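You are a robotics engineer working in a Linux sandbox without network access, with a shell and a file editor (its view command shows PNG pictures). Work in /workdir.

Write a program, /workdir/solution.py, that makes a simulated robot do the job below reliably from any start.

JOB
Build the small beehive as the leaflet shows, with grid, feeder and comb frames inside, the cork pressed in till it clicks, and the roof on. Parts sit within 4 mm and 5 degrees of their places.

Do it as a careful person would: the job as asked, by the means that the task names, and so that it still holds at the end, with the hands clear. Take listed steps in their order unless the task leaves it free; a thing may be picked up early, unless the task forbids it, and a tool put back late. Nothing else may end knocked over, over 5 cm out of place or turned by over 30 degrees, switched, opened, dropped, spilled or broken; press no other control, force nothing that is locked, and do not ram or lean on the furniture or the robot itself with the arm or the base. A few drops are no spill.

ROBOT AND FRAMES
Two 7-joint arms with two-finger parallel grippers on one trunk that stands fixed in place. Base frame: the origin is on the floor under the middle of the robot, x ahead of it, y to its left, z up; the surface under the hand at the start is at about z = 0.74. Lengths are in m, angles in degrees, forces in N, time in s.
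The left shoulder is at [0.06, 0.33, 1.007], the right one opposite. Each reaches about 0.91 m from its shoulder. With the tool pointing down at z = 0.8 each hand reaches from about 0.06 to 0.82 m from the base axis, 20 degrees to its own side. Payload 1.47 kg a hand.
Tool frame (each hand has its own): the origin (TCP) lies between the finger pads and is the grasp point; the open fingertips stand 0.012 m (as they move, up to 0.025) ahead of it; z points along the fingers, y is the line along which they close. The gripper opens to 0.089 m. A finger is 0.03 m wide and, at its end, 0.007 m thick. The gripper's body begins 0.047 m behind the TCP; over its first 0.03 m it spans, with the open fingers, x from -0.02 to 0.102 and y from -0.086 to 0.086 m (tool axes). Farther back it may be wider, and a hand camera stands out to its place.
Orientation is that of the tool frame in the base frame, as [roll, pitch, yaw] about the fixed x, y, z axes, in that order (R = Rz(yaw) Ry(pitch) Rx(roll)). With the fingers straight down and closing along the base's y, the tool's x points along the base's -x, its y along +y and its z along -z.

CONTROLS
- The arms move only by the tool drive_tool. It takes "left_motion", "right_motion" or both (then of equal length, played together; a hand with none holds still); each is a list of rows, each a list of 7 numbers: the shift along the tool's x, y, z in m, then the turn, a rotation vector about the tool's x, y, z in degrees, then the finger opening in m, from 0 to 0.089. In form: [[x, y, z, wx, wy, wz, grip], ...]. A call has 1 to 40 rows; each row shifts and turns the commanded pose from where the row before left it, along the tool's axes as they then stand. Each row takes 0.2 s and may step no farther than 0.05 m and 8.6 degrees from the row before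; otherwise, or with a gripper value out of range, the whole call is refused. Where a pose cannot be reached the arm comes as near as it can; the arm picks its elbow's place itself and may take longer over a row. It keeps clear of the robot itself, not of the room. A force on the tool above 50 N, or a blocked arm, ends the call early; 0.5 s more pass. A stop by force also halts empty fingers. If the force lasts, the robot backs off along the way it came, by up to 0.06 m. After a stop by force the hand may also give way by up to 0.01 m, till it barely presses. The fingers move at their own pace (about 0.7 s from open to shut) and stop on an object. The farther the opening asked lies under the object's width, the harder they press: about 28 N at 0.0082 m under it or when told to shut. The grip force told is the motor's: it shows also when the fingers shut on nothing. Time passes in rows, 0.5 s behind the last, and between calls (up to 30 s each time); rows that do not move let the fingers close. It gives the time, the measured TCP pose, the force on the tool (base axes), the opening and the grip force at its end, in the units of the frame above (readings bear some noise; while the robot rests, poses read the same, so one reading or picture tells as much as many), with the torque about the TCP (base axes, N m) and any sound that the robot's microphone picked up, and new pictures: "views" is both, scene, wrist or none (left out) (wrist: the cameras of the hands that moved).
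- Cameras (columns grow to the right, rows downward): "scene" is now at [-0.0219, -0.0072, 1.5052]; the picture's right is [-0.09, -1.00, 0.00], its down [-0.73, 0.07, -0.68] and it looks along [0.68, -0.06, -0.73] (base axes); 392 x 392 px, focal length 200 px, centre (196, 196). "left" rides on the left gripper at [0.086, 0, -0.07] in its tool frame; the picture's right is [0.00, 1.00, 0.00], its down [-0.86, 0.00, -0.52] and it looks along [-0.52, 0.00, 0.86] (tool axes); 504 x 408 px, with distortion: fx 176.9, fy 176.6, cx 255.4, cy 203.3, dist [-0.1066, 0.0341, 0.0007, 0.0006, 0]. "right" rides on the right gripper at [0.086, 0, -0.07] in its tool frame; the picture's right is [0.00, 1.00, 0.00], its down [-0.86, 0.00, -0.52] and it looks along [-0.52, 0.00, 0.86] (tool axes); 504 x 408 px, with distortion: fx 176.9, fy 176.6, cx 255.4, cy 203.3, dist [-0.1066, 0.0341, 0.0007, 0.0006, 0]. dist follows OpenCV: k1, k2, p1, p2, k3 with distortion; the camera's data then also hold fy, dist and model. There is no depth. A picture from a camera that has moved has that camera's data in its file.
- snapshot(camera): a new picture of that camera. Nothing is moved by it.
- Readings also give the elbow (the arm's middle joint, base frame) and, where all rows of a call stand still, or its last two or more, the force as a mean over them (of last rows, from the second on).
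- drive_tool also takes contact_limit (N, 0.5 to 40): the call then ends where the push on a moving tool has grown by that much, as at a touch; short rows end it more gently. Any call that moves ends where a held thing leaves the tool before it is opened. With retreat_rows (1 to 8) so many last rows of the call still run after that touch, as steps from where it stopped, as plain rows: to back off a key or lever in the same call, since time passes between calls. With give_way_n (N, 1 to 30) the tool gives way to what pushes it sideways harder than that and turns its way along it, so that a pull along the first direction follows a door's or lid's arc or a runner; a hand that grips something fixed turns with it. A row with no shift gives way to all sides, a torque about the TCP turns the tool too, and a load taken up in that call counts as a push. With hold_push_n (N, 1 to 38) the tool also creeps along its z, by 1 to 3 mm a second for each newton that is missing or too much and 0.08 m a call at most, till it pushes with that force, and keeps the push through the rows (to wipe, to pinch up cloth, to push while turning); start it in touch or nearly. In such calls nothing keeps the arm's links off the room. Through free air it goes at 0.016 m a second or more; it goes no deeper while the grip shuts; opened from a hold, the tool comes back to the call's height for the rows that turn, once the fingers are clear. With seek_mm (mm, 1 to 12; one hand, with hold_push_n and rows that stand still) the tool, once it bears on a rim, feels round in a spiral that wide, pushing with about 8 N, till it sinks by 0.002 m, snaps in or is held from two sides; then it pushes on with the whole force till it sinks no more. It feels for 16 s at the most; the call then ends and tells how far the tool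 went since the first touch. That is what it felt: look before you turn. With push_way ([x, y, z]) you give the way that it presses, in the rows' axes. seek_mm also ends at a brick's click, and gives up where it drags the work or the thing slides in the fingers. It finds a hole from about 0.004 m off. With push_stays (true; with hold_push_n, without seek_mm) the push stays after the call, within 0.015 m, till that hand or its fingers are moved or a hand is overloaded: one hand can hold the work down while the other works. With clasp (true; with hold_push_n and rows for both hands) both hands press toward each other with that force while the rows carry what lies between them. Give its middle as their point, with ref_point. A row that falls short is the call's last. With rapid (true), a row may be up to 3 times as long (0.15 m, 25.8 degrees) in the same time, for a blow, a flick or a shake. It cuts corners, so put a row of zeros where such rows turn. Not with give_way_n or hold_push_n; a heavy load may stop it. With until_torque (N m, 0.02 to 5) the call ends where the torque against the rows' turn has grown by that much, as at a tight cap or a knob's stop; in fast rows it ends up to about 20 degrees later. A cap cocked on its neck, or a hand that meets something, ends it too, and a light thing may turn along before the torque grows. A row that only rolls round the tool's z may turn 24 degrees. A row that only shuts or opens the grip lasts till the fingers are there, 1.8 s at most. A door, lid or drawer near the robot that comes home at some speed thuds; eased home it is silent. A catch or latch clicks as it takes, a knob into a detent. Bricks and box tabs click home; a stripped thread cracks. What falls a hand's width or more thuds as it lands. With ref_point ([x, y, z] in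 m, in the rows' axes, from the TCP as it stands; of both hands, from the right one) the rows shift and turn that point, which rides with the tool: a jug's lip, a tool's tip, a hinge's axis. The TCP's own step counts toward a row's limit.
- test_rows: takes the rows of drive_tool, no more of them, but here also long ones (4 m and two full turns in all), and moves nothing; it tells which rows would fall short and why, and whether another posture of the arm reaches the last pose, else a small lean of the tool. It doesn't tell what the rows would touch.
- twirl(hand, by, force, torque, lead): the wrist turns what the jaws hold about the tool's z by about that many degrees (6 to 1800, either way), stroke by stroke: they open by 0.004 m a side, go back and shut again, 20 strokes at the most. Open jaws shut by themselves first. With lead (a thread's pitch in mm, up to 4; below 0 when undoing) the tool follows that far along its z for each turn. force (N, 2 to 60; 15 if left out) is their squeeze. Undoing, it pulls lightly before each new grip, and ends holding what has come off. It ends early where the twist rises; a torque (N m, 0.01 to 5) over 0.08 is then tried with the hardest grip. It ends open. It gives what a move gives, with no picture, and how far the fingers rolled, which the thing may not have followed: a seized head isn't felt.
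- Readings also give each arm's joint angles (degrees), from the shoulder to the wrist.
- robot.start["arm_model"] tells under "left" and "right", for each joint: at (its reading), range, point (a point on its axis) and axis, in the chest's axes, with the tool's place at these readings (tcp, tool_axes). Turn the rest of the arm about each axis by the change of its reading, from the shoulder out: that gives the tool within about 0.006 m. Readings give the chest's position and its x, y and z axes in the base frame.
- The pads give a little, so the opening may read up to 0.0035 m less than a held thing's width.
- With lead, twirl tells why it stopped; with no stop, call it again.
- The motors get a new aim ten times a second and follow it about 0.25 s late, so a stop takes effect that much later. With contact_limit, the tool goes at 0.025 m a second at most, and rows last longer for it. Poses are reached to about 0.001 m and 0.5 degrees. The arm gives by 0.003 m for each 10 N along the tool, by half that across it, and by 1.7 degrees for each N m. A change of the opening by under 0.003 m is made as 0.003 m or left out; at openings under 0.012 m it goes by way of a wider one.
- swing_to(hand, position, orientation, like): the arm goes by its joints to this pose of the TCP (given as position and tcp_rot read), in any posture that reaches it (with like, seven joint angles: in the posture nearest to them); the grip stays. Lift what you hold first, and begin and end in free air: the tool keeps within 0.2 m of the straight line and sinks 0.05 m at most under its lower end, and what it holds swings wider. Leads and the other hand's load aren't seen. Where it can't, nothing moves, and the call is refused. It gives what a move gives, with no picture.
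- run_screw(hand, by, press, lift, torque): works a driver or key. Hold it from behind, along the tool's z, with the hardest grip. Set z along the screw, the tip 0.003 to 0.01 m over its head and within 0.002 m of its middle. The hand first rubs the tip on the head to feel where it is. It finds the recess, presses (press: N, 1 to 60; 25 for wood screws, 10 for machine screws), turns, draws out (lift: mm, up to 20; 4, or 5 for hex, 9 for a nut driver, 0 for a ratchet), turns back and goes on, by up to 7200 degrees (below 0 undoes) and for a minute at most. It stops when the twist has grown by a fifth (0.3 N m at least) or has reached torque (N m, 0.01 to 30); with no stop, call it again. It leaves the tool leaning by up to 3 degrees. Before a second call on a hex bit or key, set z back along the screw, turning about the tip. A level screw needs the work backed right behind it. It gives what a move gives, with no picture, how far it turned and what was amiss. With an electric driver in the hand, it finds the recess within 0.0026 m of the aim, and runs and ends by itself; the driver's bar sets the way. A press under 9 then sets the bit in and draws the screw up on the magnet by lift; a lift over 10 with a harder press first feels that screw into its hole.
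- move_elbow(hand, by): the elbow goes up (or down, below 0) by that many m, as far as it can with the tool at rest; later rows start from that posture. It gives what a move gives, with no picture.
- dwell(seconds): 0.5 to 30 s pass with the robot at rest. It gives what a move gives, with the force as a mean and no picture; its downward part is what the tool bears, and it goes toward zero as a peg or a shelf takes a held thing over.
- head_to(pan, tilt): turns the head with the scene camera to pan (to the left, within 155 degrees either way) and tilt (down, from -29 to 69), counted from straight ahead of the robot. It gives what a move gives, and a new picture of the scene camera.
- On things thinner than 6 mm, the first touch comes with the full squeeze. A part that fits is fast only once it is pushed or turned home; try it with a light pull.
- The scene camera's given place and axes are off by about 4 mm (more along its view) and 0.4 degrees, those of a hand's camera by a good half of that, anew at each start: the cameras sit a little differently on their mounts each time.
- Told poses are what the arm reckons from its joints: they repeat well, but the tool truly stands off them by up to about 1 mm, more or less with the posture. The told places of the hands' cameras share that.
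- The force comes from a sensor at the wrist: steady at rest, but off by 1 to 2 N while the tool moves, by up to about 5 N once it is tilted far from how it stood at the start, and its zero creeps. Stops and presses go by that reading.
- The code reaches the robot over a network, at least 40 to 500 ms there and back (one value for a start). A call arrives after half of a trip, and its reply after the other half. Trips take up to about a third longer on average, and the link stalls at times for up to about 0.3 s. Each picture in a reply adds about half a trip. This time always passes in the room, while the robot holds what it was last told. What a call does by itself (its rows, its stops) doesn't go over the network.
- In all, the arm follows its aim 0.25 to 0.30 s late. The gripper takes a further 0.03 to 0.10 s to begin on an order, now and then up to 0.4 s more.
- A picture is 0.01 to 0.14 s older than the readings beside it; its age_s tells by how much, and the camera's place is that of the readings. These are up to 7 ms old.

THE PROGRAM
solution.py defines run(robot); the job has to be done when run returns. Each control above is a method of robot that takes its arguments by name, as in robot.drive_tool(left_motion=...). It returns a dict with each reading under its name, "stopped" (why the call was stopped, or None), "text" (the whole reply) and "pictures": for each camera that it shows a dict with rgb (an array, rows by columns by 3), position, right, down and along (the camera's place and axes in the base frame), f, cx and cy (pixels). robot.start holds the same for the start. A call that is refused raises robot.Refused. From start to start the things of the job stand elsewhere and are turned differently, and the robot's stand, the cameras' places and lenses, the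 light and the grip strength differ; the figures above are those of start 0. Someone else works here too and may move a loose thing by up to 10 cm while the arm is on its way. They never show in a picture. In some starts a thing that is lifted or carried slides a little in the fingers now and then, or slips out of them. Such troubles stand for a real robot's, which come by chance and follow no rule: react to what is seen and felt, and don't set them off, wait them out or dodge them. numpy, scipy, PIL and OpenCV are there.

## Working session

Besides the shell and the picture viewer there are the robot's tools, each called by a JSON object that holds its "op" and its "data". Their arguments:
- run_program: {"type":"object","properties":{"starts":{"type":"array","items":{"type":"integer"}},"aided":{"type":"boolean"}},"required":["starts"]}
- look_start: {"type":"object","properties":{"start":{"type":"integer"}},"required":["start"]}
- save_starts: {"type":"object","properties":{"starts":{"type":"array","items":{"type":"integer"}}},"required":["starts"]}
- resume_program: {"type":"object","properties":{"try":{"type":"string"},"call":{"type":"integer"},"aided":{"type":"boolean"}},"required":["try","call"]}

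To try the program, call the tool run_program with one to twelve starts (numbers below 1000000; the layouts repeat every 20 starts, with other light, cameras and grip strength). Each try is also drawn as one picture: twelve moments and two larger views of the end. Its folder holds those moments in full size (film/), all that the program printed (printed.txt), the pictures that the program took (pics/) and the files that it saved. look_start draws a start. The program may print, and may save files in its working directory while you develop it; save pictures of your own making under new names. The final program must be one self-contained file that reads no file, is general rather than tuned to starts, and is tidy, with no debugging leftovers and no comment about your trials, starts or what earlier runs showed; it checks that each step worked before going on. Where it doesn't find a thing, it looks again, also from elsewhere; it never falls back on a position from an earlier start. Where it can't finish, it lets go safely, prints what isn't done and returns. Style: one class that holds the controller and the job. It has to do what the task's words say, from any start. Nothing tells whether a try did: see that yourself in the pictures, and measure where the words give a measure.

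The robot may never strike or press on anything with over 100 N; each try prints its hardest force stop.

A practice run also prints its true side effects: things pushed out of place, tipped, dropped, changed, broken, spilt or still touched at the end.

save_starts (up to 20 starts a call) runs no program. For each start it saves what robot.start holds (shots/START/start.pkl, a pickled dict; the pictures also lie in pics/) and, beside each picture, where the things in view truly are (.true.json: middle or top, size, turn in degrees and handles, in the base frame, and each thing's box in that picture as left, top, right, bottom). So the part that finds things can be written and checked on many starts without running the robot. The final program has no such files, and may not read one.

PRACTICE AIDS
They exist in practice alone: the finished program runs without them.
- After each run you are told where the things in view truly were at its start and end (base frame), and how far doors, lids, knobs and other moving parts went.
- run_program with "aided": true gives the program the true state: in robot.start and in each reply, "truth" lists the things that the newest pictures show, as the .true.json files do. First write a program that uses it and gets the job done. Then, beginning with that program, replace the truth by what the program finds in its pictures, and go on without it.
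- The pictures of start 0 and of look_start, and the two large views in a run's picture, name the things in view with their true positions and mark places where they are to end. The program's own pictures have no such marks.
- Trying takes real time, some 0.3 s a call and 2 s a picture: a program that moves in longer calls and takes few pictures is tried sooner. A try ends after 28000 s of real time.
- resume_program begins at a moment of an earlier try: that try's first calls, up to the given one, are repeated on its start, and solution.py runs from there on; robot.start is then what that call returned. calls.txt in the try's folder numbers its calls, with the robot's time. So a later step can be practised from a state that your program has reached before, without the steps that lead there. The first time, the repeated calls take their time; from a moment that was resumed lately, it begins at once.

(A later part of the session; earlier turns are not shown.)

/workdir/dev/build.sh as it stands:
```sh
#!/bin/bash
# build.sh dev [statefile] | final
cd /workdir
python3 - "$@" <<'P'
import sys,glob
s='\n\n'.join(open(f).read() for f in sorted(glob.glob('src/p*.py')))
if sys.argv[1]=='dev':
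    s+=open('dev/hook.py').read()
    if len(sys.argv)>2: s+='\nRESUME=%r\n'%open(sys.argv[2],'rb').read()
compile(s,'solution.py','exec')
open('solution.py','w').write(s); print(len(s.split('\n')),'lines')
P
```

```bash
cd /workdir && cat src/p4_job.py
```

```text
# ------------------------------------------------------------------------------------------ job

# Places (x, y, yaw) from which the left hand looks over the table; the right one mirrors them.
LOOKOUTS = (((0.42, 0.40, -45), (0.60, 0.36, -135), (0.58, 0.05, 135), (0.42, 0.02, 20),
             (0.42, 0.02, -70)),
            ((0.34, 0.10, 60), (0.52, 0.22, 90), (0.66, 0.22, 180), (0.52, 0.52, -90),
             (0.52, 0.52, 0)))
# The parts, already built in, that guide a part to its place.
GUIDES = {"grid": ["yellow wall", "blue wall"], "frame": ["yellow wall", "blue wall"],
          "gate": ["yellow wall"], "cork": ["cover"]}
# Shifts (mm, along and across the part) for one try after another at going in.
FEELERS = ((0, 0), (0, 0), (0, 0.9), (0, -0.9), (1.2, 0), (-1.2, 0), (1, 1.5), (-1, -1.5),
           (-1, 1.5), (1, -1.5))
# Levels of agreement between a thing's model and the pictures.
LIKELY, SURE, CERTAIN = 0.3, 0.45, 0.65


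class Setback(Exception):
    """A step has not worked; the part is looked for anew and the step is done again."""


class Blocked(Setback):
    """An arm has not got to where it was sent."""


class HiveBuilder:
    def __init__(self, robot):
        self.robot = robot
        self.reading = robot.start
        self.opening = dict.fromkeys(HANDS, WIDE_OPEN)
        self.mounts = {camera: np.eye(4) for camera in (*HANDS, "scene")}
        self.gains = {}
        self.table = None
        self.poses = {}
        self.held = {}
        self.built = []
        self.drawn = set()
        self.sounds = ""

    # ---- moving

    def tool(self, hand):
        return (shift(*self.reading[f"{hand}_position"])
                @ turn("xyz", self.reading[f"{hand}_tcp_rot"]))

    def width(self, hand):
        return self.reading[f"{hand}_grip_width"]

    def call(self, control, **arguments):
        try:
            reply = getattr(self.robot, control)(**arguments)
        except self.robot.Refused as refusal:
            raise Blocked(f"{control} was refused: {refusal}") from refusal
        self.reading = {**self.reading, **reply}
        self.sounds += str(reply.get("heard", ""))
        for hand, (name, in_hand, width) in list(self.held.items()):
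            self.locate(name, self.tool(hand) @ in_hand)
            if self.width(hand) < width / 2:
                del self.held[hand]
                raise Setback(f"the {name} has left the fingers")

    def rows(self, hand, poses):
        steps = [inverse(first) @ second for first, second in zip([self.tool(hand), *poses], poses)]
        return [np.r_[step[:3, 3], Rotation.from_matrix(step[:3, :3]).as_rotvec(degrees=True),
                      self.opening[hand]].round(6).tolist() for step in steps]

    def drive(self, hand, poses, step=0.045, **options):
        """Takes the tool through the poses; tells whether it got to the last one."""
        way = [pose for start, end in zip([self.tool(hand), *poses], poses)
               for pose in between(start, end, step)]
        for first in range(0, len(way), 40):
            leg = way[first:first + 40]
            self.call("drive_tool", **{f"{hand}_motion": self.rows(hand, leg)}, **options)
            if self.reading["stopped"] or distance(self.tool(hand), leg[-1]) > 0.006:
                return False
        return True

    def move(self, hand, *poses, step=0.02, **options):
        if not self.drive(hand, poses, step, **options):
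            raise Blocked(f"the {hand} hand was held up")

    def set_fingers(self, hand, opening):
        self.opening[hand] = float(np.clip(opening, 0, WIDE_OPEN))
        self.drive(hand, [self.tool(hand)])

    def rise(self, hand):
        """Up to cruising height, where an empty hand opens to clear its camera's view."""
        if self.tool(hand)[2, 3] < CRUISE - 0.02:
            self.move(hand, *climb(hand, self.tool(hand))[1:], step=0.045)
        if hand not in self.held and self.opening[hand] < WIDE_OPEN:
            self.set_fingers(hand, WIDE_OPEN)

    def swing(self, hand, goal):
        for pose in stages(hand, self.tool(hand), self.reading[f"{hand}_joint angles"], goal):
            angles = Rotation.from_matrix(pose[:3, :3]).as_euler("xyz", degrees=True)
            self.call("swing_to", hand=hand, position=pose[:3, 3].tolist(), orientation=angles.tolist(),
                      like=np.clip(posture(hand, pose)["joints"], -174, 174).tolist())
            if distance(self.tool(hand), pose) > 0.01:
                raise Blocked(f"the {hand} arm was held up")

    def travel(self, hand, goal):
        """Up, across at cruising height (if need be by way of the side), and down."""
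        way = climb(hand, goal)[::-1]
        self.rise(hand)
        try:
            self.swing(hand, way[0])
        except Blocked:
            self.withdraw(hand)
            self.swing(hand, parking(hand, posture(hand, way[0])["joints"][6], hand in self.held))
            self.swing(hand, way[0])
        if distance(way[0], goal) > MM:
            self.move(hand, *way[1:], step=0.045)

    def withdraw(self, hand):
        goal = parking(hand, self.reading[f"{hand}_joint angles"][6], hand in self.held)
        self.rise(hand)
        if distance(self.tool(hand), goal) > 0.02:
            self.swing(hand, goal)

    def park(self, hand):
        """Takes a hand out to its side; if the other arm is in its way, that one goes first."""
        try:
            self.withdraw(hand)
        except Blocked:
            with contextlib.suppress(Blocked):
                self.withdraw(OTHER[hand])
            self.drive(hand, [self.tool(hand) @ shift(z=-0.03)], 0.01)
            self.withdraw(hand)

    def clear_hands(self):
        for hand in HANDS:
            if hand not in self.held and not self.opening[hand]:
                self.set_fingers(hand, self.width(hand) + 0.008)
        for hand in sorted(HANDS, key=lambda side: (side in self.held, -self.tool(side)[2, 3])):
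            self.park(hand)

    # ---- looking

    def view(self, camera):
        """The newest picture of a camera, corrected for its colour cast and its mount."""
        hands = [(self.tool(hand), hand_boxes(self.width(hand))[:-2 if hand == camera else None])
                 for hand in HANDS]
        view = make_view(camera, self.reading["pictures"][camera], hands, self.gains.get(camera, 1))
        return {**view, "pose": view["pose"] @ self.mounts[camera]}

    def look(self, *cameras):
        views = []
        for camera in cameras:
            self.call("snapshot", camera=camera)
            views.append(self.view(camera))
        return views

    def look_round(self, lookouts):
        self.clear_hands()
        self.call("head_to", pan=0, tilt=52)
        views = self.look("scene")
        for hand in HANDS:
            for x, y, yaw in () if hand in self.held else lookouts:
                with contextlib.suppress(Blocked):
                    self.swing(hand, pointing_down(x, y * SIDE[hand], 1.0, yaw * SIDE[hand]))
                    views += self.look(hand)
            self.park(hand)
        return views

    def watch(self, hand, name, way):
        """Brings a free hand's camera to bear on the part in the other hand, leaving that hand
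        its way.  Gives the camera that watches."""
        other = OTHER[hand]
        for goal in viewpoints(hand, name, self.poses, self.tool(other), self.width(other))[:20:5]:
            with contextlib.suppress(Blocked):
                self.travel(hand, goal)
                self.call("test_rows", **{f"{other}_motion": self.rows(other, way)})
                if "other arm" not in self.reading["text"]:
                    return hand
        self.park(hand)
        return "scene"

    def riders(self, name):
        """The parts that stand in the hive or in the rack."""
        if name == "rack" and name in self.poses:
            return [part for part, slot in SLOTS.items() if part in self.poses
                    and distance(self.poses[part], self.poses[name] @ spot(*slot, 15)) < 0.012]
        return self.built if name == "hive" else []

    def locate(self, name, pose):
        """Notes a thing's new pose; what stands in it has moved along."""
        self.poses.update({rider: pose @ inverse(self.poses[name]) @ self.poses[rider]
                           for rider in self.riders(name)})
        self.poses[name] = pose

    def freedom(self, name):
        """The things that move as one with this one, and how far off they may be."""
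        pose = self.poses[name]
        for hand, (part, _, width) in self.held.items():
            if part == name:
                twist = 2 * (name in ("cover", "gate"))
                return [name], pads(self.tool(hand), width), spread((1.5, 0, 5), (twist / 4, 4, twist))
        if pose[2, 2] > 0.99999:
            return [name, *self.riders(name)], pose, spread((4, 4, 0), (0, 0, 2.5))
        return [name], shift(*middle(name, pose)), spread(4, 5)

    def measure(self, levels, views, **loose):
        """Refines the poses of things, and tells whether the views bear each out to its level."""
        groups = [loose.get(name) or self.freedom(name) for name in levels]
        slack = [([number], None, spread(1.5, 0.2) if number else spread(0.6, 0.15))
                 for number in range(len(views))]
        play = [([name], self.poses[name], spread((0.7, 0.3, 0), (0.1, 0, 0.1)))
                for name in ("yellow wall", "blue wall", "cover") if name in groups[0][0][1:]]
        poses = self.poses
        for name, group in zip(levels, groups):
            views, poses = refit(views, poses, name, [group, *slack * (group is groups[0])])
        views, poses, _ = fit_edges(views, poses, groups + slack + play, (3, 2, 1.5))
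        if any((agreement(views, name, poses) or 0) < level for name, level in levels.items()):
            return False
        self.poses = poses
        for hand, (name, _, width) in self.held.items():
            self.held[hand] = name, inverse(self.tool(hand)) @ poses[name], width
        return True

    def find(self, name, views):
        """Confirms a thing where it was, or seeks it: upright, and failing that in any position."""
        former, riders = self.poses.get(name), self.riders(name)
        if former is not None and self.measure({name: CERTAIN}, views):
            return True
        known = without(self.poses, *riders)
        best = (0.0 if former is None else agreement(views, name, self.poses) or 0.0), former
        for upright in (False,) if name == "gate" or name in SLOTS else (True, False):
            if best[0] < CERTAIN and (upright or name in PLACES):
                found = search(views, name, known, upright)
                if found[0] > best[0] + (0.12 if best[0] > SURE and not upright else 0):
                    best = found
        if best[0] > SURE:
            self.locate(name, best[1])
        return best[0] > SURE

    def calibrate(self, views):
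        """Finds how the cameras truly sit, from how things stand in many views."""
        loose = [([number for number, view in enumerate(views) if view["camera"] == camera], None,
                  spread(3, 0.4)) for camera in self.mounts]
        loose += [([number], None, spread(0.3, 0.03)) for number in range(len(views))]
        loose += [self.freedom(name) for name in self.poses if name not in ("leaflet", "gate")]
        views[:], self.poses, moves = fit_edges(views, self.poses, loose, (8, 6, 4, 3, 2, 2))
        self.mounts = {camera: mount @ move for (camera, mount), move in zip(self.mounts.items(), moves)}

    def survey(self):
        """Finds all things from scratch, calibrating the cameras on the way."""
        self.gains = {camera: white_balance(self.view(camera)) for camera in self.mounts}
        for lookouts in LOOKOUTS:
            views, self.poses = self.look_round(lookouts), {}
            if self.find("hive", views):
                self.calibrate(views)
            if self.find("panels", views):
                rack = self.poses["rack"] = self.poses.pop("panels")
                self.poses.update({name: rack @ spot(x, y, 15) for name, (x, y) in SLOTS.items()})
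            for name in ("leaflet", "roof", "cover", "feeder", "cork", "gate"):
                self.find(name, views)
            self.calibrate(views)
            self.table = table_places(views, [evidence(view, {}) for view in views], 0.02)
            if {"hive", "rack", "leaflet"} <= set(self.poses):
                break
        if not {"hive", "rack"} <= set(self.poses):
            raise Setback("the hive floor or the rack is not to be seen")

    def look_again(self, wanted):
        """Brings all poses up to date, till the hive and the wanted part have been seen."""
        held = [name for name, _, _ in self.held.values()]
        for lookouts in LOOKOUTS:
            views = self.look_round(lookouts)
            names = [name for name in ("hive", "rack", "leaflet", *PLACES)
                     if name not in (*self.built, *held)]
            missing = [name for name in sorted(names, key=wanted.__eq__)
                       if not self.find(name, views)]
            if "hive" not in missing and wanted not in missing:
                return
        raise Setback(f"the hive or the {wanted} is not to be seen")

    # ---- handling

    def take(self, name, grip):
        """Closes a hand on a part, which stands free or is held by the other hand."""
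        hand, planned = grip.hand, self.poses[name]
        cameras = [*self.held, hand]

        def aim(back):
            return self.poses[name] @ grip.pose @ turn("x", grip.lean) @ shift(z=-back)

        def check(views):
            if not self.measure({name: SURE}, views):
                raise Setback(f"the {name} is not where it was")
            if not self.held and (distance(planned @ grip.pose, aim(0)) > 0.012
                                  or angle_between(planned, self.poses[name]) > 12):
                raise Setback(f"the {name} has moved")

        self.travel(hand, aim(0.11) if self.held else within_reach(hand, shift(z=0.07) @ aim(0.05)))
        check(self.look(*cameras))
        self.set_fingers(hand, grip.width + 0.01)
        self.move(hand, within_reach(hand, aim(0.05)), step=0.01)
        check(self.look(*cameras))
        self.move(hand, aim(0), contact_limit=6)
        self.set_fingers(hand, 0)
        if not -0.004 < self.width(hand) - grip.width < 0.002:
            raise Setback(f"the fingers have missed the {name}")
        self.held[hand] = name, inverse(grip.pose), self.width(hand)

    def let_go(self, hand, back):
        """Opens the fingers a little and draws them off along `back`."""
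        self.held.pop(hand, None)
        self.set_fingers(hand, self.width(hand) + 0.008)
        self.move(hand, shift(*back) @ self.tool(hand), step=0.008)

    def draw_nearer(self, name):
        """Slides the hive floor or the rack a little toward the robot by one of its posts."""
        grip = post_grip(name, self.poses)
        if grip is None:
            raise Setback(f"the {name} is out of reach")
        self.park(OTHER[grip.hand])
        self.take(name, grip)
        self.move(grip.hand, DRAW @ self.tool(grip.hand), step=0.003)
        self.drawn.add(name)
        self.let_go(grip.hand, 0.05 * UP)

    def pick_up(self, name, grip):
        self.park(OTHER[grip.hand])
        self.take(name, grip)
        self.move(grip.hand, shift(z=0.015) @ self.tool(grip.hand), contact_limit=15)
        self.rise(grip.hand)

    def hand_over(self, name, giver, taker):
        self.travel(giver.hand,
                    meeting(giver, taker, self.table, without(self.poses, name)) @ giver.pose)
        self.take(name, taker)
        self.let_go(giver.hand, -0.11 * self.tool(giver.hand)[:3, 2])
        self.park(giver.hand)

    def seat(self, name, place):
        """Where a part has to go, given how the parts that guide it truly stand."""
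        hive = self.poses["hive"]
        points = [apply(inverse(hive) @ self.poses[guide], np.array([place[0, 3], 0, 0.04]))
                  - apply(PLACES[guide], np.array([place[0, 3], 0, 0.04]))
                  for guide in GUIDES.get(kind(name), [])] or [np.zeros(3)]
        skew = np.degrees((points[0][0] - points[-1][0]) / 0.124)
        return hive @ shift(*np.mean(points, axis=0)[:2]) @ place @ turn("z", skew)

    def sight(self, name, cameras, level):
        """Measures the hive and the held part."""
        if not self.measure({"hive": SURE, name: level}, self.look(*cameras)):
            raise Setback(f"the {name} or the hive is not where it should be")

    def lower(self, hand, name, seat):
        """Lets a part down till it touches, slowly at each opening."""
        height = (self.poses[name][2, 3] - seat[2, 3]) / MM
        way = []
        while height > -3:
            height -= np.clip(min(abs(height - mark) for mark in [0, *ENTRIES[kind(name)]]) - 2, 1, 5)
            way.append(above(name, seat, height * MM) @ inverse(self.held[hand][1]))
        self.drive(hand, way, contact_limit=6 if "wall" in name else 4)

    def carry(self, hand, pose):
        """Brings the held part to a pose nearby, unless it touches something first."""
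        self.drive(hand, [pose @ inverse(self.held[hand][1])], 0.005, contact_limit=5)

    def in_place(self, name, place, slack=1.0):
        off = inverse(self.seat(name, place)) @ self.poses[name]
        return (length(middle(name, off)[:2] - model(name)["middle"][:2]) < 3 * MM * slack
                and off[2, 3] < (8 if name == "cork" else 2.5) * MM * slack
                and angle_between(np.eye(4), off) < (8 if name == "cork" else 2.5) * slack)

    def clicked(self):
        return "snap" in self.sounds or "click" in self.sounds

    def press_cork(self, hand):
        """Presses on the cork with the shut fingers till it clicks."""
        yaws = np.arange(0, 360, 15)
        tools = np.array([pointing_down(*apply(self.poses["cork"], 0.024 * UP), yaw) for yaw in yaws]
                         ) @ shift(z=-fingertip(0))
        tool = tools[np.argmin(strain(hand, tools)
                               + [angle_between(self.tool(hand), tool) / 90 for tool in tools])]
        self.move(hand, shift(z=0.03) @ tool)
        self.set_fingers(hand, 0)
        self.move(hand, shift(z=0.004) @ tool)
        self.drive(hand, [shift(z=-0.022) @ tool], 0.7 * MM, contact_limit=40)
        self.move(hand, shift(z=0.04) @ tool)
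        if not self.clicked():
            raise Setback("the cork has not clicked")

    def put_in(self, name, hand, place):
        def ends():
            seat = self.seat(name, place)
            return np.array([seat, hover(name, seat)]) @ inverse(self.held[hand][1])

        self.travel(hand, within_reach(hand, shift(z=0.02) @ ends()[1]))
        cameras = [hand, self.watch(OTHER[hand], name, climb(hand, ends()[0]))]
        self.sight(name, cameras, SURE)
        self.sounds = ""
        height = entry = ENTRIES[kind(name)][0] * MM
        for along, across in FEELERS:
            if strain(hand, ends(), margin=2 * MM).max() == np.inf:
                raise Setback(f"the {name} has shifted too far in the fingers")
            seat = self.seat(name, place) @ spot(along, across, 0)
            self.carry(hand, above(name, seat, height + 7 * MM))
            self.carry(hand, above(name, seat, height + 4 * MM))
            self.lower(hand, name, seat)
            if name == "cork":
                self.drive(hand, [self.tool(hand)] * 10, hold_push_n=37, seek_mm=3,
                           push_way=(-self.tool(hand)[2, :3]).tolist())
                if self.clicked():
                    break
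            felt_home = self.in_place(name, place)
            self.sight(name, cameras, LIKELY)
            if self.in_place(name, place, slack=2 if felt_home else 1):
                break
            foot = model(name)["corners"] * [1, 1, 0]
            height = min(apply(inverse(seat) @ self.poses[name], foot)[:, 2].max(), entry)
            self.move(hand, shift(z=0.005) @ self.tool(hand))
        else:
            raise Setback(f"the {name} does not go in")
        self.let_go(hand, 0.05 * UP)
        if name == "cork" and not self.clicked():
            self.press_cork(hand)
        seat = self.poses[name] = self.seat(name, place)
        seen = self.measure({"hive": SURE, name: LIKELY}, self.look(*cameras),
                            **{name: ([name], seat, spread(1, (0.2, 0.7, 0.5)))})
        self.park(OTHER[hand])
        if not seen or not self.in_place(name, place, slack=1.5):
            raise Setback(f"the {name} has not stayed in its place")

    def set_down(self, hand):
        """Puts the held part down on the freest piece of table nearby."""
        name, tool = self.held[hand][0], self.tool(hand)
        others = without(self.poses, name)
        foot = np.append(middle(name, self.poses[name])[:2],
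                         apply(self.poses[name], model(name)["corners"])[:, 2].min() - 0.02)
        tools = np.array([shift(*place - foot) @ tool for place in self.table])
        room = np.minimum(clearance(tools, hand_boxes(WIDE_OPEN), opaque(others)) + 0.08,
                          elbow_room(self.table, self.table, others))
        self.travel(hand, tools[np.argmin(strain(hand, tools) - 50 * np.minimum(room, 0.15)
                                          + length(self.table - foot))])
        self.carry(hand, shift(z=-0.045) @ self.poses[name])
        self.let_go(hand, 0.05 * UP)

    # ---- the job

    def choose(self, step):
        """The loose part that is easiest to bring to the place of this step, the grip to pick it
        up with, and which of hive floor and rack have to be drawn nearer first."""
        names = [name for name in self.poses if kind(name) == kind(step) and name not in self.built]
        least, best = np.inf, None
        for bases in ((), ("hive",), ("rack",), ("rack", "hive")):
            if least < 6 * len(bases) or self.drawn.intersection(bases):
                continue
            moved = {name: DRAW @ self.poses[name] for base in bases
                     for name in (base, *self.riders(base))}
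            for name in names:
                plan = plan_move(name, {**self.poses, **moved}, PLACES[step])
                if plan.cost + 6 * len(bases) < least:
                    least, best = plan.cost + 6 * len(bases), (name, plan.grips[0], bases)
        if best is None:
            raise Setback(f"there is no way to fetch the {step}")
        return best

    def deliver(self, name, place):
        """Hands the held part over as often as it takes, and puts it in."""
        for _ in range(4):
            (hand, (_, in_hand, width)), = self.held.items()
            plan = plan_move(name, self.poses, place, Grip(hand, inverse(in_hand), width, 0))
            if len(plan.grips) == 1:
                return self.put_in(name, hand, plan.place)
            if plan.grips:
                self.hand_over(name, *plan.grips)
        self.set_down(*self.held)
        raise Setback(f"there is no way to bring the {name} to its place")

    def install(self, step):
        name, place = step, PLACES[step]
        for _ in range(6):
            try:
                while not self.held:
                    name, grip, bases = self.choose(step)
                    for base in bases:
                        self.draw_nearer(base)
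                    self.look_again(name) if bases else self.pick_up(name, grip)
                self.deliver(name, place)
            except Setback as trouble:
                print(f"Setback: {trouble}.")
                self.look_again(name)
                if self.held or (name == "cork" and not self.clicked()) or not any(
                        self.in_place(name, place @ turn("z", twin), slack=1.3)
                        for twin in TWINS.get(kind(name), [0])):
                    continue
            self.built.append(name)
            return
        raise Setback(f"the {step} could not be built in")

    def run(self):
        try:
            self.survey()
            for step in list(PLACES)[len(self.built):]:
                self.install(step)
            print("The hive is built.")
        except Setback as trouble:
            print(f"Stopped: {trouble}. Not done: {', '.join(list(PLACES)[len(self.built):])}.")
        for hand in list(self.held):
            with contextlib.suppress(Setback):
                self.set_down(hand)
        with contextlib.suppress(Setback):
            self.clear_hands()


def run(robot):
    HiveBuilder(robot).run()
```

```bash
cd /workdir && cat src/p2_vision.py
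```

```text
# --------------------------------------------------------------------------------------- vision

# Typical values and spreads of log(red / green), log(green / blue) and log(brightest channel).
COLOURS = {
    "blue": ((-0.38, -0.26, 4.5), (0.12, 0.12, 0.5)),
    "comb": ((0.44, 1.08, 4.75), (0.1, 0.25, 0.35)),
    "cork": ((0.33, 0.45, 5.05), (0.07, 0.08, 0.45)),
    "green": ((-0.65, 0.62, 4.7), (0.2, 0.2, 0.55)),
    "lath": ((0.11, 0.3, 5.3), (0.08, 0.12, 0.35)),
    "metal": ((0.2, 0.35, 4.3), (0.15, 0.25, 0.5)),
    "pine": ((0.18, 0.42, 5.1), (0.08, 0.12, 0.4)),
    "ply": ((0.24, 0.47, 5.3), (0.06, 0.07, 0.22)),
    "red": ((1.1, 0.29, 4.7), (0.3, 0.2, 0.55)),
    "roofing": ((-0.31, 0.53, 4.4), (0.08, 0.11, 0.5)),
    "walnut": ((0.3, 0.3, 4.6), (0.06, 0.08, 0.42)),
    "white": ((0.06, 0.15, 5.1), (0.07, 0.09, 0.35)),
    "yellow": ((0.26, 1.02, 5.1), (0.09, 0.2, 0.35)),
    "table": ((-0.04, 0.03, 4.2), (0.035, 0.03, 0.32)),
    "fingers": ((0.0, 0.08, 3.0), (0.1, 0.1, 0.4)),
    "plaster": ((-0.04, 0.2, 4.75), (0.03, 0.035, 0.3)),
    "tiles": ((0.52, 0.36, 4.4), (0.08, 0.08, 0.5)),
}
# Glossy faces that are turned up to the light look paler.
LIT_COLOURS = {
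    "blue": ((-0.3, -0.26, 5.15), (0.12, 0.1, 0.25)),
    "comb": ((0.16, 0.65, 5.45), (0.08, 0.28, 0.15)),
    "green": ((-0.48, 0.45, 5.2), (0.14, 0.13, 0.22)),
    "red": ((0.7, 0.18, 5.25), (0.2, 0.08, 0.22)),
    "white": ((0.02, 0.06, 5.45), (0.04, 0.05, 0.17)),
    "yellow": ((0.14, 0.75, 5.4), (0.07, 0.2, 0.16)),
}
TABLE_GREY = np.array([53.1, 55.7, 53.9])
WIDE_SPAN = 10


def make_view(camera, picture, hands, gains=1):
    """A picture with its lens, its told camera pose and the hands that may hide things in it."""
    left, _, right = np.linalg.svd(
        np.column_stack([picture["right"], picture["down"], picture["along"]]))
    told = shift(*picture["position"])
    told[:3, :3] = left @ right
    image = cv2.GaussianBlur(np.float32(picture["rgb"] * gains), (0, 0), 0.6)
    return {"camera": camera, "pose": told, "hands": hands, "image": image,
            "likeness": likeness(image),
            "focal": np.array([picture["f"], picture.get("fy", picture["f"])]),
            "centre": np.array([picture["cx"], picture["cy"]]) - 0.5,
            "distortion": picture.get("dist", np.zeros(5))}


def project(view, points):
    """Pixels of points in the base frame; what lies behind the camera falls far outside."""
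    local = (points - view["pose"][:3, 3]) @ view["pose"][:3, :3]
    depth = np.maximum(local[..., 2], 0.002)
    x, y = local[..., 0] / depth, local[..., 1] / depth
    k1, k2, p1, p2, k3 = view["distortion"]
    square = np.minimum(x * x + y * y, 4.0)
    radial = 1 + square * (k1 + square * (k2 + square * k3))
    radial += 2 * (p1 * np.clip(y, -2, 2) + p2 * np.clip(x, -2, 2))
    return (np.stack([x * radial + p2 * square, y * radial + p1 * square], axis=-1)
            * view["focal"] + view["centre"])


def in_picture(view, pixels, border=5):
    return ((pixels > border) & (pixels < np.array(view["image"].shape[1::-1]) - border)).all(-1)


def sample(image, pixels):
    flat = pixels.reshape(len(pixels), -1, 2).astype(np.float32)
    values = cv2.remap(image, flat, None, cv2.INTER_CUBIC, borderMode=cv2.BORDER_REPLICATE)
    return values.reshape(pixels.shape[:-1] + image.shape[2:])


def opaque(poses):
    return [(pose, model(name)["cores"]) for name, pose in poses.items()]


def visible(view, points, poses):
    shown = in_picture(view, project(view, points))
    shown[shown] = ~hidden(view["pose"][:3, 3], points[shown], opaque(poses) + view["hands"])
    return shown


def white_balance(view):
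    """The gains that give the table, which fills most of the view ahead, its usual grey."""
    points = np.stack(np.meshgrid(np.arange(0.42, 0.8, 0.01), np.arange(-0.6, 0.6, 0.01), [TABLE]),
                      axis=-1).reshape(-1, 3)
    logs = np.log(TABLE_GREY / np.maximum(sample(view["image"], project(view, points)), 1))
    shown, gains = visible(view, points, {}), np.zeros(3)
    for width in (0.5, 0.3, 0.2, 0.2):
        off = (logs - gains) / width
        weights = shown * np.exp(-(off.mean(1) ** 2 + 25 * off.var(1)) / 2)
        gains = weights @ logs / (weights.sum() + 1)
    return np.exp(gains - 0.4 * gains.mean())


def visible_edges(view, name, poses):
    """The numbers of a thing's edge points that this view should show."""
    edges = model(name)["edges"]
    points = apply(poses[name], edges[:, 0] + 0.3 * MM * (edges[:, 2] + edges[:, 3]))
    towards = unit(apply(inverse(poses[name]), view["pose"][:3, 3]) - edges[:, :1])
    facing = np.flatnonzero(((towards * edges[:, 2:]).sum(2) > 0.12).any(1))
    return facing[visible(view, points[facing], poses)]


def colour_steps(view, name, pose, shown, span):
    """Seeks steps in colour across a thing's edges, up to `span` pixels (at least 1 mm each) away.

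    Gives the edge points, how their pixels move across the edge as they move and, for every half
    pixel, the exact distance and the weight of a step there.  A step counts less where edges
    crowd, and where the thing's faces beside it are not of their colour.
    """
    edges = model(name)["edges"][shown] @ pose[:3, :3].T
    points = edges[:, 0] + pose[:3, 3]
    pixels = project(view, points)
    motion = (project(view, points[:, None] + 1e-5 * np.eye(3)) - pixels[:, None]) / 1e-5
    along = unit(np.einsum("ni,nij->nj", edges[:, 1], motion))
    across = along[:, ::-1] * [1, -1]
    slopes = np.einsum("nij,nj->ni", motion, across)
    coarse = np.maximum(length(slopes) * MM, 1)[:, None]
    across, slopes = across * coarse, slopes / coarse
    offsets = np.arange(-span - 1, span + 1.1, 0.5)
    lines = pixels[:, None] + offsets[:, None] * across[:, None]
    profile = sum(sample(view["image"], lines + side * along[:, None]) for side in (-1, 0, 1)) / 3
    steps = length(profile[:, 2:] - profile[:, :-2])
    before, step, after = steps[:, :-2], steps[:, 1:-1], steps[:, 2:]
    refined = np.clip((before - after) / np.minimum(before - 2 * step + after, -1e-6) / 4, -0.5, 0.5)
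    outward = 1.5 * across * np.sign(dot(slopes, edges[:, 2] + edges[:, 3]))
    inner, outer = (lookup(view["likeness"], layers(model(name)["edge materials"][shown])[:, None],
                           lines[:, 2:-2] + side * outward[:, None]) > -0.9 for side in (-1, 1))
    on_outline = (dot((view["pose"][:3, 3] - points)[:, None], edges[:, 2:]) < 0).any(1)
    suits = inner & (outer | on_outline)
    crowd = np.exp(-cdist(pixels, pixels, "sqeuclidean").clip(0, 200) / 8).sum(1, keepdims=True)
    weights = np.clip((step - 6) / 24, 0, 1) * (step > before) * (step >= after)
    return points, slopes, offsets[2:-2] + refined, weights * np.where(suits, 2, 0.7) / crowd


def levers(frame, points, slopes):
    """How the pixels move for shifts along and turns about the axes of a frame."""
    return np.hstack([slopes @ frame[:3, :3],
                      np.cross(points - frame[:3, 3], slopes) @ frame[:3, :3]])


def best_leap(rows, weights, state, group):
    """The state that brings most edges onto steps, from many random moves of one group."""
    random, centre = np.random.default_rng(len(rows)), weights.shape[1] // 2
    states = np.tile(state, (120, 1))
    states[1:, 6 * group:6 * group + 6] += random.normal(size=(119, 6)) * random.gamma(2, 0.6, (119, 1))
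    apart = np.subtract.outer(*[np.arange(weights.shape[1]) / 2] * 2)
    trust = weights.max(1) + 1e-3
    solver = np.linalg.solve(rows.T * trust @ rows + np.eye(len(state)), rows.T * trust)

    def at_edges(table):
        moves = np.rint(2 * (states - state) @ rows.T).astype(int)
        return table[np.arange(len(rows)), np.clip(centre + moves, 0, 2 * centre)]

    for blur in (2, 1.2, 0.7):
        near = np.exp(-(apart / blur) ** 2 / 2)
        pull = weights @ (near * apart) / (weights @ near + 0.1 * trust[:, None])
        for _ in range(4):
            states = (states @ rows.T + at_edges(pull)) @ solver.T
    return states[np.argmax(at_edges(weights @ near).sum(1) - 4 * np.log1p(states ** 2).sum(1))]


def fit_edges(views, poses, loose, spans):
    """Moves things and views until the things' edges lie on those in the views.

    `loose` lists (members, frame, spread): names of things and numbers of views that move as
    one, and how far they may be off along and about the axes of that frame, or else each of its
    own.  Each span is one round; wide ones look for the best match.  Returns the new views and
    poses, and each group's move.
    """
    names = [name for name in poses if any(name in group[0] for group in loose)]
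    spreads = np.concatenate([group[2] for group in loose])
    state, shown = np.zeros(len(spreads)), {}

    def moved():
        now = {**poses, **{number: view["pose"] for number, view in enumerate(views)}}
        moves = [nudge(step) for step in (state * spreads).reshape(-1, 6)]
        for (members, frame, _), move in zip(loose, moves):
            for member in members:
                about = now[member] if frame is None else frame
                now[member] = about @ move @ inverse(about) @ now[member]
        return [{**view, "pose": now.pop(number)} for number, view in enumerate(views)], now, moves

    for round_number, span in enumerate(spans):
        (posed, now, _), found = moved(), []
        for (number, view), name in itertools.product(enumerate(posed), names):
            if round_number % 3 == 0 or spans[round_number - 1] >= WIDE_SPAN:
                shown[number, name] = visible_edges(view, name, now)
            if len(shown[number, name]):
                points, slopes, *steps = colour_steps(view, name, now[name], shown[number, name], span)
                rows = np.zeros((len(points), len(loose), 6))
                for group, (members, frame, _) in enumerate(loose):
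                    sign = (name in members) - (number in members)
                    if sign:
                        rows[:, group] = sign * levers(view["pose"] if frame is None else frame,
                                                       points, slopes)
                found.append((rows.reshape(len(points), -1) * spreads, *steps))
        if not found:
            break
        rows, misses, weights = (np.vstack(column) for column in zip(*found))
        if span >= WIDE_SPAN:
            state = best_leap(rows, weights, state, 0)
            continue
        best = np.arange(len(rows)), (weights * np.exp(-(misses / span) ** 2)).argmax(1)
        wanted = misses[best] + rows @ state
        for scale in (span / 2, span / 3, span / 5, span / 5):
            weighted = rows.T * weights[best] / (1 + ((wanted - rows @ state) / scale) ** 2)
            state = np.linalg.solve(weighted @ rows + np.eye(len(state)), weighted @ wanted)
    return moved()


def spread(shifts, turns):
    """How far a pose may be off, from millimetres and degrees."""
    return np.append(np.broadcast_to(shifts, 3) * MM, np.radians(np.broadcast_to(turns, 3)))


def likeness(image):
    """For each material and pixel, from -1 to 1, how well the colour suits the material."""
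    logs = np.log(np.maximum(image, 0) + 12)
    features = [logs[..., 0] - logs[..., 1], logs[..., 1] - logs[..., 2], logs.max(2)]
    misfit, lit = (np.array([sum(((feature - mean) / width) ** 2 / 2 + float(np.log(width / 0.15))
                                 for feature, mean, width in zip(features, *colour))
                             for colour in colours.values()]) for colours in (COLOURS, LIT_COLOURS))
    misfit[layers(LIT_COLOURS)] = np.minimum(misfit[layers(LIT_COLOURS)], lit)
    return np.clip(1.5 - (misfit - np.minimum(misfit.min(0), 6)) / 1.5, -1, 1).astype(np.float16)


def layers(materials):
    return np.array([list(COLOURS).index(material) for material in materials])


def lookup(table, layer, pixels):
    """The entries of a stack of pictures at the nearest pixels."""
    pixels = np.clip(pixels + 0.5, 0, np.array(table.shape[:0:-1]) - 1).astype(int)
    return table[layer, pixels[..., 1], pixels[..., 0]]


def outline(view, pose, boxes):
    """The pixels that a body covers."""
    mask = np.zeros(view["image"].shape[:2], np.uint8)
    points = corners(boxes)
    points = ((points[:, :, None] + points[:, None]) / 2).reshape(len(boxes), -1, 3)
    for pixels in np.clip(project(view, apply(pose, points)), -9000, 9000):
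        if in_picture(view, pixels, -40).any():
            cv2.fillConvexPoly(mask, cv2.convexHull(np.round(pixels).astype(np.int32)), 1)
    return cv2.dilate(mask, np.ones((3, 3))) > 0


def evidence(view, known):
    """The likeness, less what the hands hide and what the known things explain."""
    like = view["likeness"]
    explained = np.zeros(like.shape[1:], bool)
    for name, pose in known.items():
        layer = layers(model(name)["materials"])
        for index in set(layer):
            explained |= outline(view, pose, model(name)["boxes"][layer == index]) & (
                (like[index] > -0.5) | (name == "leaflet"))
    gain = np.where(explained, np.minimum(like, 0) / 4, like)
    for body in view["hands"]:
        gain[:, outline(view, *body)] = 0
    gain[:, [0, -1]] = gain[:, :, [0, -1]] = 0
    return gain


def colour_scores(views, gains, name, poses, count=None):
    """For each pose, the area (m^2) over which the thing would show in its own colours."""
    points, normals, owner, area = model(name)["skin"]
    layer = layers(model(name)["materials"])[owner[:count]]
    turned = poses[:, :3, :3].transpose(0, 2, 1)
    points, normals = points[:count] @ turned + poses[:, None, :3, 3], normals[:count] @ turned
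    scores = np.zeros(len(poses))
    for view, gain in zip(views, gains):
        facing = np.maximum((unit(view["pose"][:3, 3] - points) * normals).sum(2), 0)
        scores += (facing * lookup(gain, layer, project(view, points))).sum(1)
    return scores * area


def agreement(views, name, poses):
    """From 0 to 1, how well the views bear out a thing's pose; None if they hardly show it."""
    found = expected = 0.0
    colours = []
    points, normals, owner, _ = model(name)["skin"]
    points = apply(poses[name], points + 0.3 * MM * normals)
    layer = layers(model(name)["materials"])[owner]
    for view in views:
        edges = visible_edges(view, name, poses)
        if len(edges):
            _, _, misses, weights = colour_steps(view, name, poses[name], edges, 1)
            found += ((np.abs(misses) < 1.1) & (weights > 0.03)).any(1).sum()
            expected += len(edges)
        facing = (unit(view["pose"][:3, 3] - points) * (normals @ poses[name][:3, :3].T)).sum(1)
        shown = (facing > 0.2) & visible(view, points, poses)
        colours.extend(lookup(view["likeness"], layer, project(view, points))[shown] > -0.9)
    if expected < 15 or len(colours) < 3:
        return None
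    return found / expected * np.clip(np.mean(colours) / 0.7, 0.5, 1)


def refit(views, poses, name, loose):
    """Fits a thing nearby, unless the views bear it out better farther off, or slid along z."""
    (_, frame, freedom), best = loose[0], (-1.0, views, poses)
    for slide, *spans in ((0, 4), (0, WIDE_SPAN), (0, 2 * WIDE_SPAN, WIDE_SPAN), (2, WIDE_SPAN),
                          (4, WIDE_SPAN)):
        if slide and (best[0] > 0.8 or not freedom[2]):
            break
        start = shift(*frame[:3, 2] * slide * freedom[2]) @ poses[name]
        fitted = fit_edges(views, {**poses, name: start}, loose, (*spans, 2))[:2]
        score = agreement(fitted[0], name, fitted[1]) or 0.0
        if score > best[0] + 0.03:
            best = score, *fitted
    return best[1:]


def scatter(name, poses, count, shifts, degrees, upright, random):
    """`count` poses about each of the given ones, the first unchanged, none under the table."""
    steps = random.normal(size=(len(poses), count, 6)) * np.repeat([shifts, np.radians(degrees)], 3)
    steps[:, 0] = 0
    steps = steps.reshape(-1, 6) * ([1, 1, 0, 0, 0, 1] if upright else 1)
    poses, centre = np.repeat(poses, count, axis=0), model(name)["middle"]
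    middles = poses[:, :3, :3] @ centre + poses[:, :3, 3] + steps[:, :3]
    poses[:, :3, :3] = Rotation.from_rotvec(steps[:, 3:]).as_matrix() @ poses[:, :3, :3]
    poses[:, :3, 3] = middles - poses[:, :3, :3] @ centre
    if not upright:
        lowest = (poses[:, 2, :3] @ model(name)["corners"].T).min(1)
        poses[:, 2, 3] = np.maximum(poses[:, 2, 3], TABLE - lowest)
    return poses


def table_places(views, gains, step):
    """A grid of points over as much of the table as the views show."""
    grid = np.stack(np.meshgrid(np.arange(0.18, 1.1, step), np.arange(-0.8, 0.8, step), [TABLE]),
                    axis=-1)[:, :, 0]
    votes = sum(sample(gain[layers(["table"])[0]].astype(np.float32), project(view, grid))
                for view, gain in zip(views, gains))
    bare = cv2.morphologyEx(np.uint8(votes > 0.5), cv2.MORPH_OPEN,
                            np.ones((int(0.05 / step) | 1,) * 2))
    if bare.any():
        cv2.fillConvexPoly(bare, cv2.convexHull(cv2.findNonZero(bare)), 1)
    return grid[bare > 0]


def likely_spots(views, gains, name, upright, random):
    """The few places on the table with most of a thing's colours about them."""
    size = np.sort(model(name)["size"])[1]
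    places = table_places(views, gains, np.clip(size / 4, 0.008, 0.025))
    poses = np.tile(turn("x", -30 if name == "leaflet" else 0), (len(places), 1, 1))
    poses[:, :3, 3] = places
    if not upright:
        poses = np.vstack([shift(z=height) @ poses for height in (0, 0.05, 0.1)])
    tries = int(np.clip(size / 0.012, 1, 16))
    tried = scatter(name, poses, tries, 0, 180, upright, random)
    scores = np.concatenate([colour_scores(views, gains, name, chunk, 32)
                             for chunk in np.array_split(tried, len(tried) // 4000 + 1)])
    scores = scores.reshape(-1, tries).mean(1)
    for _ in range(6):
        best = poses[scores.argmax()]
        yield best
        scores[length(poses[:, :2, 3] - best[:2, 3]) < max(0.7 * size, 0.05)] = -1


def first_guesses(name, start, upright, random):
    """Many poses about a spot; of a thing that may have fallen, half lie level on some side."""
    size, centre = np.sort(model(name)["size"])[1], shift(*model(name)["middle"])
    poses = scatter(name, start[None], 1500, size / 4, 180, upright, random)
    if upright:
        return poses
    sides = [turn("x", angle) for angle in (0, 90, 180, 270)] + [turn("y", 90), turn("y", 270)]
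    level = scatter(name, start @ centre @ sides @ inverse(centre), 250, size / 4, 180, True, random)
    level[:, 2, 3] += random.uniform(-0.08, 0.02, len(level))
    return np.vstack([poses, scatter(name, level, 1, 0, 0, False, random)])


def search(views, name, known, upright):
    """Finds a thing on the table.  Gives its agreement and its pose."""
    random = np.random.default_rng(len(views))
    known = without(known, name)
    gains = [evidence(view, known) for view in views]
    size = np.sort(model(name)["size"])[1]
    lenient = [np.maximum(gain, -0.1) for gain in gains]
    stray = max(5, size ** 2 / MM / 2)
    freedom = spread((stray, stray, 0), (0, 0, 5)) if upright else spread(stray, 10)
    spans = (3 * WIDE_SPAN, 2 * WIDE_SPAN, 3, 2) if size > 0.12 else (5, 3, 2)
    centre = shift(*model(name)["skin"][0].mean(0))
    flips = [np.eye(4)] + ([shift(x=-0.1), shift(x=0.1)] if name == "leaflet" else [
        centre @ turn(axis, 180) @ inverse(centre) for axis in ("z" if upright else "xyz")])

    def climb(poses, count, scales):
        for scale in scales:
            tried = scatter(name, poses, count, scale * size / 5, scale * 20, upright, random)
            scores = (colour_scores(views, lenient, name, tried, 96) if scale > 0.5
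                      else colour_scores(views, gains, name, tried)).reshape(-1, count)
            poses = tried.reshape(-1, count, 4, 4)[np.arange(len(scores)), scores.argmax(1)]
        return poses[np.argsort(-scores.max(1))]

    best = 0.0, 0.0, None
    for start in likely_spots(views, lenient, name, upright, random):
        poses = first_guesses(name, start, upright, random)
        poses = poses[np.argsort(-colour_scores(views, lenient, name, poses, 96))]
        poses = climb(poses[:6 if upright else 16], 24, (1, 1, 0.7, 0.5, 0.3))
        poses = climb(np.array([poses[0] @ flip for flip in flips] + list(poses[1:len(flips)])),
                      24, (0.4, 0.3, 0.2, 0.15, 0.1, 0.05))
        for pose in poses:
            _, fitted, _ = fit_edges(views, {**known, name: pose},
                                     [([name], shift(*middle(name, pose)), freedom)], spans)
            score = agreement(views, name, fitted) or 0.0
            area = colour_scores(views, gains, name, fitted[name][None])[0]
            if (score ** 3 * area > best[0]
                    and clearance(fitted[name], model(name)["cores"], opaque(known))[0] > -4 * MM):
                best = score ** 3 * area, score, fitted[name]
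        if best[1] > 0.65:
            break
    return best[1:]
```

```bash
cd /workdir && cat dev/hook.py dev/sm.sh dev/lg.sh dev/ed.py dev/exp.sh; ls dev runs
```

```text
# ===== dev logging =====
import pickle, time, traceback, os
np.set_printoptions(suppress=True,linewidth=200)
_LOG=open('log.txt','w'); _N=[0]; _T=[0.0]; _B=[None]; _M=[0]
def log(*a): _LOG.write(f'[{_N[0]} {_T[0]:.0f}s] '+' '.join(str(x) for x in a)+'\n'); _LOG.flush()
def p6(T): return '('+' '.join(f'{v:.1f}' for v in np.r_[T[:3,3]*1000,Rotation.from_matrix(T[:3,:3]).as_rotvec(degrees=True)])+')'
def _wrap(name,after=None,before=None):
    if not hasattr(HiveBuilder,name): return
    f=getattr(HiveBuilder,name)
    def g(self,*a,**k):
        _B[0]=self
        c=before(self,*a,**k) if before else None
        r=f(self,*a,**k)
        if after: after(self,r,c,*a,**k)
        return r
    setattr(HiveBuilder,name,g)
class _Robot:
    def __init__(s,r): s._r=r; s.start=r.start; s.Refused=r.Refused
    def __getattr__(s,n):
        def f(**k):
            _N[0]+=1
            try: r=getattr(s._r,n)(**k)
            except s.Refused as e: log('REFUSED',n,e); raise
            _T[0]=r.get('time_s',_T[0]); _X['last']=n
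            if n=='test_rows': log('   test',r['text'][:200].replace('\n',' / ')); return r
            h=k.get('hand') or ('left' if 'left_motion' in k else 'right' if 'right_motion' in k else None)
            odd=[l for l in r['text'].split('\n') if l and not l.startswith(('left_','right_','chest','head pan','time_s','stops so far','left joints allow','right joints allow'))]
            if h: log('   .',n[:5],h[0],len(k.get(h+'_motion',[])),{a:b for a,b in k.items() if np.isscalar(b) and a!='hand'} or '',r[h+'_position'],'F',r[h+'_force'],'M',r[h+'_moment'],'w',r[h+'_grip_width'])
            if r['stopped'] or (odd and n not in('snapshot','head_to')): log('   . !' if len(odd)==1 and 'as much as was asked' in odd[0] else '  !',' / '.join(odd).replace('; the commanded pose now lies on the row\'s line, as far along as the tool got','')[:500],[x for x in r if x not in s.start and not x.startswith(('left','right','stop'))])
            if n=='snapshot': _X.setdefault('truth',[]).append(r.get('truth') or [])
            return r
        return f
_X={}
def _pack(views): return [{**{k:v for k,v in w.items() if k not in('likeness','image')},'image':np.clip(w['image']+.5,0,255).astype(np.uint8)} for w in views]
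def _state(s): return {k:__import__('copy').deepcopy(v) for k,v in vars(s).items() if k not in('robot','reading')}
_ag=agreement; _S={}
def agreement(views,name,poses):
    r=_ag(views,name,poses); _S[name]=r; _S['views']=[v['pose'] for v in views]; _S['poses']=poses; return r
def _m_after(s,r,c,names,views,*a,**k):
    names=list(names)[::-1]
    if len(views)>3: return
    _M[0]+=1
    pickle.dump({'views':_pack(views),'posed':_S['views'],'fitted':_S['poses'],'before':c,'after':_state(s),'names':names,'reading':{k:v for k,v in s.reading.items() if k!='pictures'},'args':(a,k)},open(f'm{_M[0]:03d}.pkl','wb'))
    log(f' m{_M[0]}',''.join(v['camera'][0] for v in views),*[f'| {n} {_S.get(n) or 0:.2f} {p6(inverse(c["poses"][n])@_S["poses"][n])}' for n in names],'' if r else 'FAIL')
_wrap('measure',_m_after,lambda s,*a,**k:_state(s))
def _f_after(s,r,c,name,views,*a,**k):
    if _X.get('fv') is not views:
        _X['fv']=views; _M[0]+=1; pickle.dump({'views':_pack(views),'before':c,'after':_state(s),'names':[name],'args':(a,k),'reading':{k:v for k,v in s.reading.items() if k!='pictures'}},open(f'm{_M[0]:03d}.pkl','wb'))
    log(f' find m{_M[0]}',name,r,p6(s.poses[name]@shift(*model(name)['middle'])) if r else '',f'{_ag(views,name,s.poses) or 0:.2f}' if r else '')
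_wrap('find',_f_after,lambda s,*a,**k:_state(s))
_wrap('calibrate',lambda s,r,c,v:log(' mounts',*[p6(m) for m in s.mounts.values()]))
_wrap('lower',lambda s,r,c,h,n,seat,*a,**k:log(' lower',n,'from',c,'to',p6(inverse(seat)@s.poses[n]),'F',s.reading[h+'_force']),lambda s,h,n,seat,*a,**k:p6(inverse(seat)@s.poses[n]))
_TN={'hive floor':'hive','yellow hive wall':'yellow wall','blue hive wall':'blue wall','white hive wall':'white wall','red queen grid':'grid','comb frame':'frame','green entrance gate':'gate','bee feeder':'feeder','inner cover':'cover','hive roof':'roof','cork':'cork'}
def _truth(s,n,place):
    th=sum(_X.get('truth',[])[-2:],[]); H=[t for t in th if t['name']=='hive floor']; P=[t for t in th if _TN.get(t['name'])==kind(n)]
    if not H or not P: return '-'
    h=s.poses['hive'].copy(); h[:3,3]=np.array(H[0]['centre'])-h[:3,:3]@model('hive')['middle']; h[2,3]=TABLE
    t=min(P,key=lambda t:length(np.array(t['centre'])-middle(n,s.poses[n])))
    return f"{((apply(inverse(h@place),np.array(t['centre']))-model(n)['middle'])*1000).round(1)} yaw {(t['yaw']-H[0]['yaw']+45)%90-45:.0f} tilt {t.get('tilt')}"
_wrap('in_place',lambda s,r,c,n,place,slack=1:log('INPLACE' if 1<slack<2 else ' seated' if _X.get('last')=='snapshot' else ' felt',n,r,p6(inverse(s.poses['hive']@place)@s.poses[n]),'truth',_truth(s,n,place)))
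_wrap('take',lambda s,r,c,n,g:log(' took',n,'w',s.width(g.hand),'force',s.reading[g.hand+'_grasp_force']))
def _step(s,step,*a):
    log('STEP',step,'cpu',round(time.process_time())); pickle.dump(_state(s),open(f'state{_N[0]}.pkl','wb'))
_wrap('install',None,_step)
_pm=plan_move
def plan_move(name,poses,place,*a,**k):
    p=_pm(name,poses,place,*a,**k)
    log(' plan',name,f'{p.cost:.1f}',*[f'{g.hand} w{g.width*1000:.0f} lean{g.lean} {p6(g.pose)}' for g in p.grips]); return p
_si=Setback.__init__
def _sinit(self,*a): _si(self,*a); log('SETBACK',*a)
Setback.__init__=_sinit
RESUME=None
def run(robot):
    b=HiveBuilder(_Robot(robot))
    if RESUME:
        vars(b).update(pickle.loads(RESUME)); HiveBuilder.survey=lambda s:None
    try: b.run()
    except Exception: log(traceback.format_exc()); print(traceback.format_exc()[-600:])
    log('END',b.built,'cpu',round(time.process_time()))
#!/bin/bash
# short summary of run logs
for d in "$@"; do echo "== $d"; grep -E 'SETBACK|END|Trace|Error|  ! |INPLACE.*False' $d/log.txt | grep -vE '\. !|heard: snap' | sed -E "s/END \[.*('[a-z 0-9]+')\]/END \1/; s/out of reach, approached as far as the arm can//; s/; the commanded pose.*//" | cut -c1-170 | head -${N:-12}; grep ' lower ' $d/log.txt | awk '{print $4($5=="wall"?$6:$5)}' | sed 's/from//' | uniq -c | awk '$1>1{printf "%s:%s ",$2,$1}'; echo; done
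#!/bin/bash
# lg.sh run from to [width]
awk -F'[][ ]' -v a=$2 -v b=$3 '$2>=a && $2<=b' /workdir/runs/$1/log.txt | grep -v '\. !' | sed -E "s/'contact_limit': //; s/ M \[[^]]*\]//; s/ +/ /g; s/out of reach, approached as far as the arm can//" | cut -c1-${4:-150}
"""tiny edit helper: sub(file, old, new)"""
import re
def path(f): 
    import glob
    return glob.glob(f'/workdir/src/p{f}*.py')[0] if isinstance(f,int) else f
def sub(f,old,new):
    p=path(f); s=open(p).read()
    assert s.count(old)==1,(s.count(old),old)
    open(p,'w').write(s.replace(old,new))
def fun(f,name,new):
    """replace a function or method by name"""
    p=path(f); L=open(p).read().split('\n')
    i=[k for k,l in enumerate(L) if re.match(rf'\s{{0,4}}def {name}\(',l)]; assert len(i)==1,(name,i); i=i[0]
    ind=len(L[i])-len(L[i].lstrip()); j=i+1
    while j<len(L) and (not L[j].strip() or len(L[j])-len(L[j].lstrip())>ind): j+=1
    if new:
        while not L[j-1].strip(): j-=1
    open(p,'w').write('\n'.join(L[:i]+(new.strip('\n').split('\n') if new else [])+L[j:]))
#!/bin/bash
# exp.sh script.py [state]: dev build whose run() is the script's experiment(b)
cd /workdir; dev/build.sh dev $2; cat dev/$1 >> solution.py; echo 'HiveBuilder.run=experiment' >> solution.py
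dev:
b1.py
b2.py
ba.py
ba2.py
ba3.py
base.py
big.py
build.sh
col1.py
col2.py
col3.py
cols.pkl
cols2.pkl
cols3.pkl
cr.py
dims.py
e1.py
e2.py
e3.py
e4.py
e5.py
e6.py
e7.py
e8.py
ed.py
exp.sh
fs.py
hook.py
lay.py
lg.sh
m1.py
m2.pkl
m2.py
m2v.py
m3.pkl
m3.py
m4.py
m5.py
mv.py
q1.py
q10.py
q2.py
q3.py
q4.py
q5.py
q5b.py
q6.py
q7.py
q8.py
q9.py
sm.sh
src_bak1
src_bak2
src_bak3
t1.py
t2.py
t3.py
t4.py
t5.py
t6.py
t7.py
t8.py
t9.py
tr.py
vis.py
x1.py
x2.py
y1.py
y2.py
ylib.py
z1.py
z2.py
zm.py

runs:
002_start1
003_start6
004_start1
004_start10
004_start13
004_start6
005_start1
006_start18
007_start11
007_start19
007_start2
007_start4
007_start9
008_start6
009_start6
010_start6
011_start6
012_start1
012_start2
012_start8
013_start1
014_start1
014_start2
014_start4
014_start8
015_start0
015_start11
015_start12
015_start2
015_start3
015_start5
016_start3
017_start23
018_start23
```

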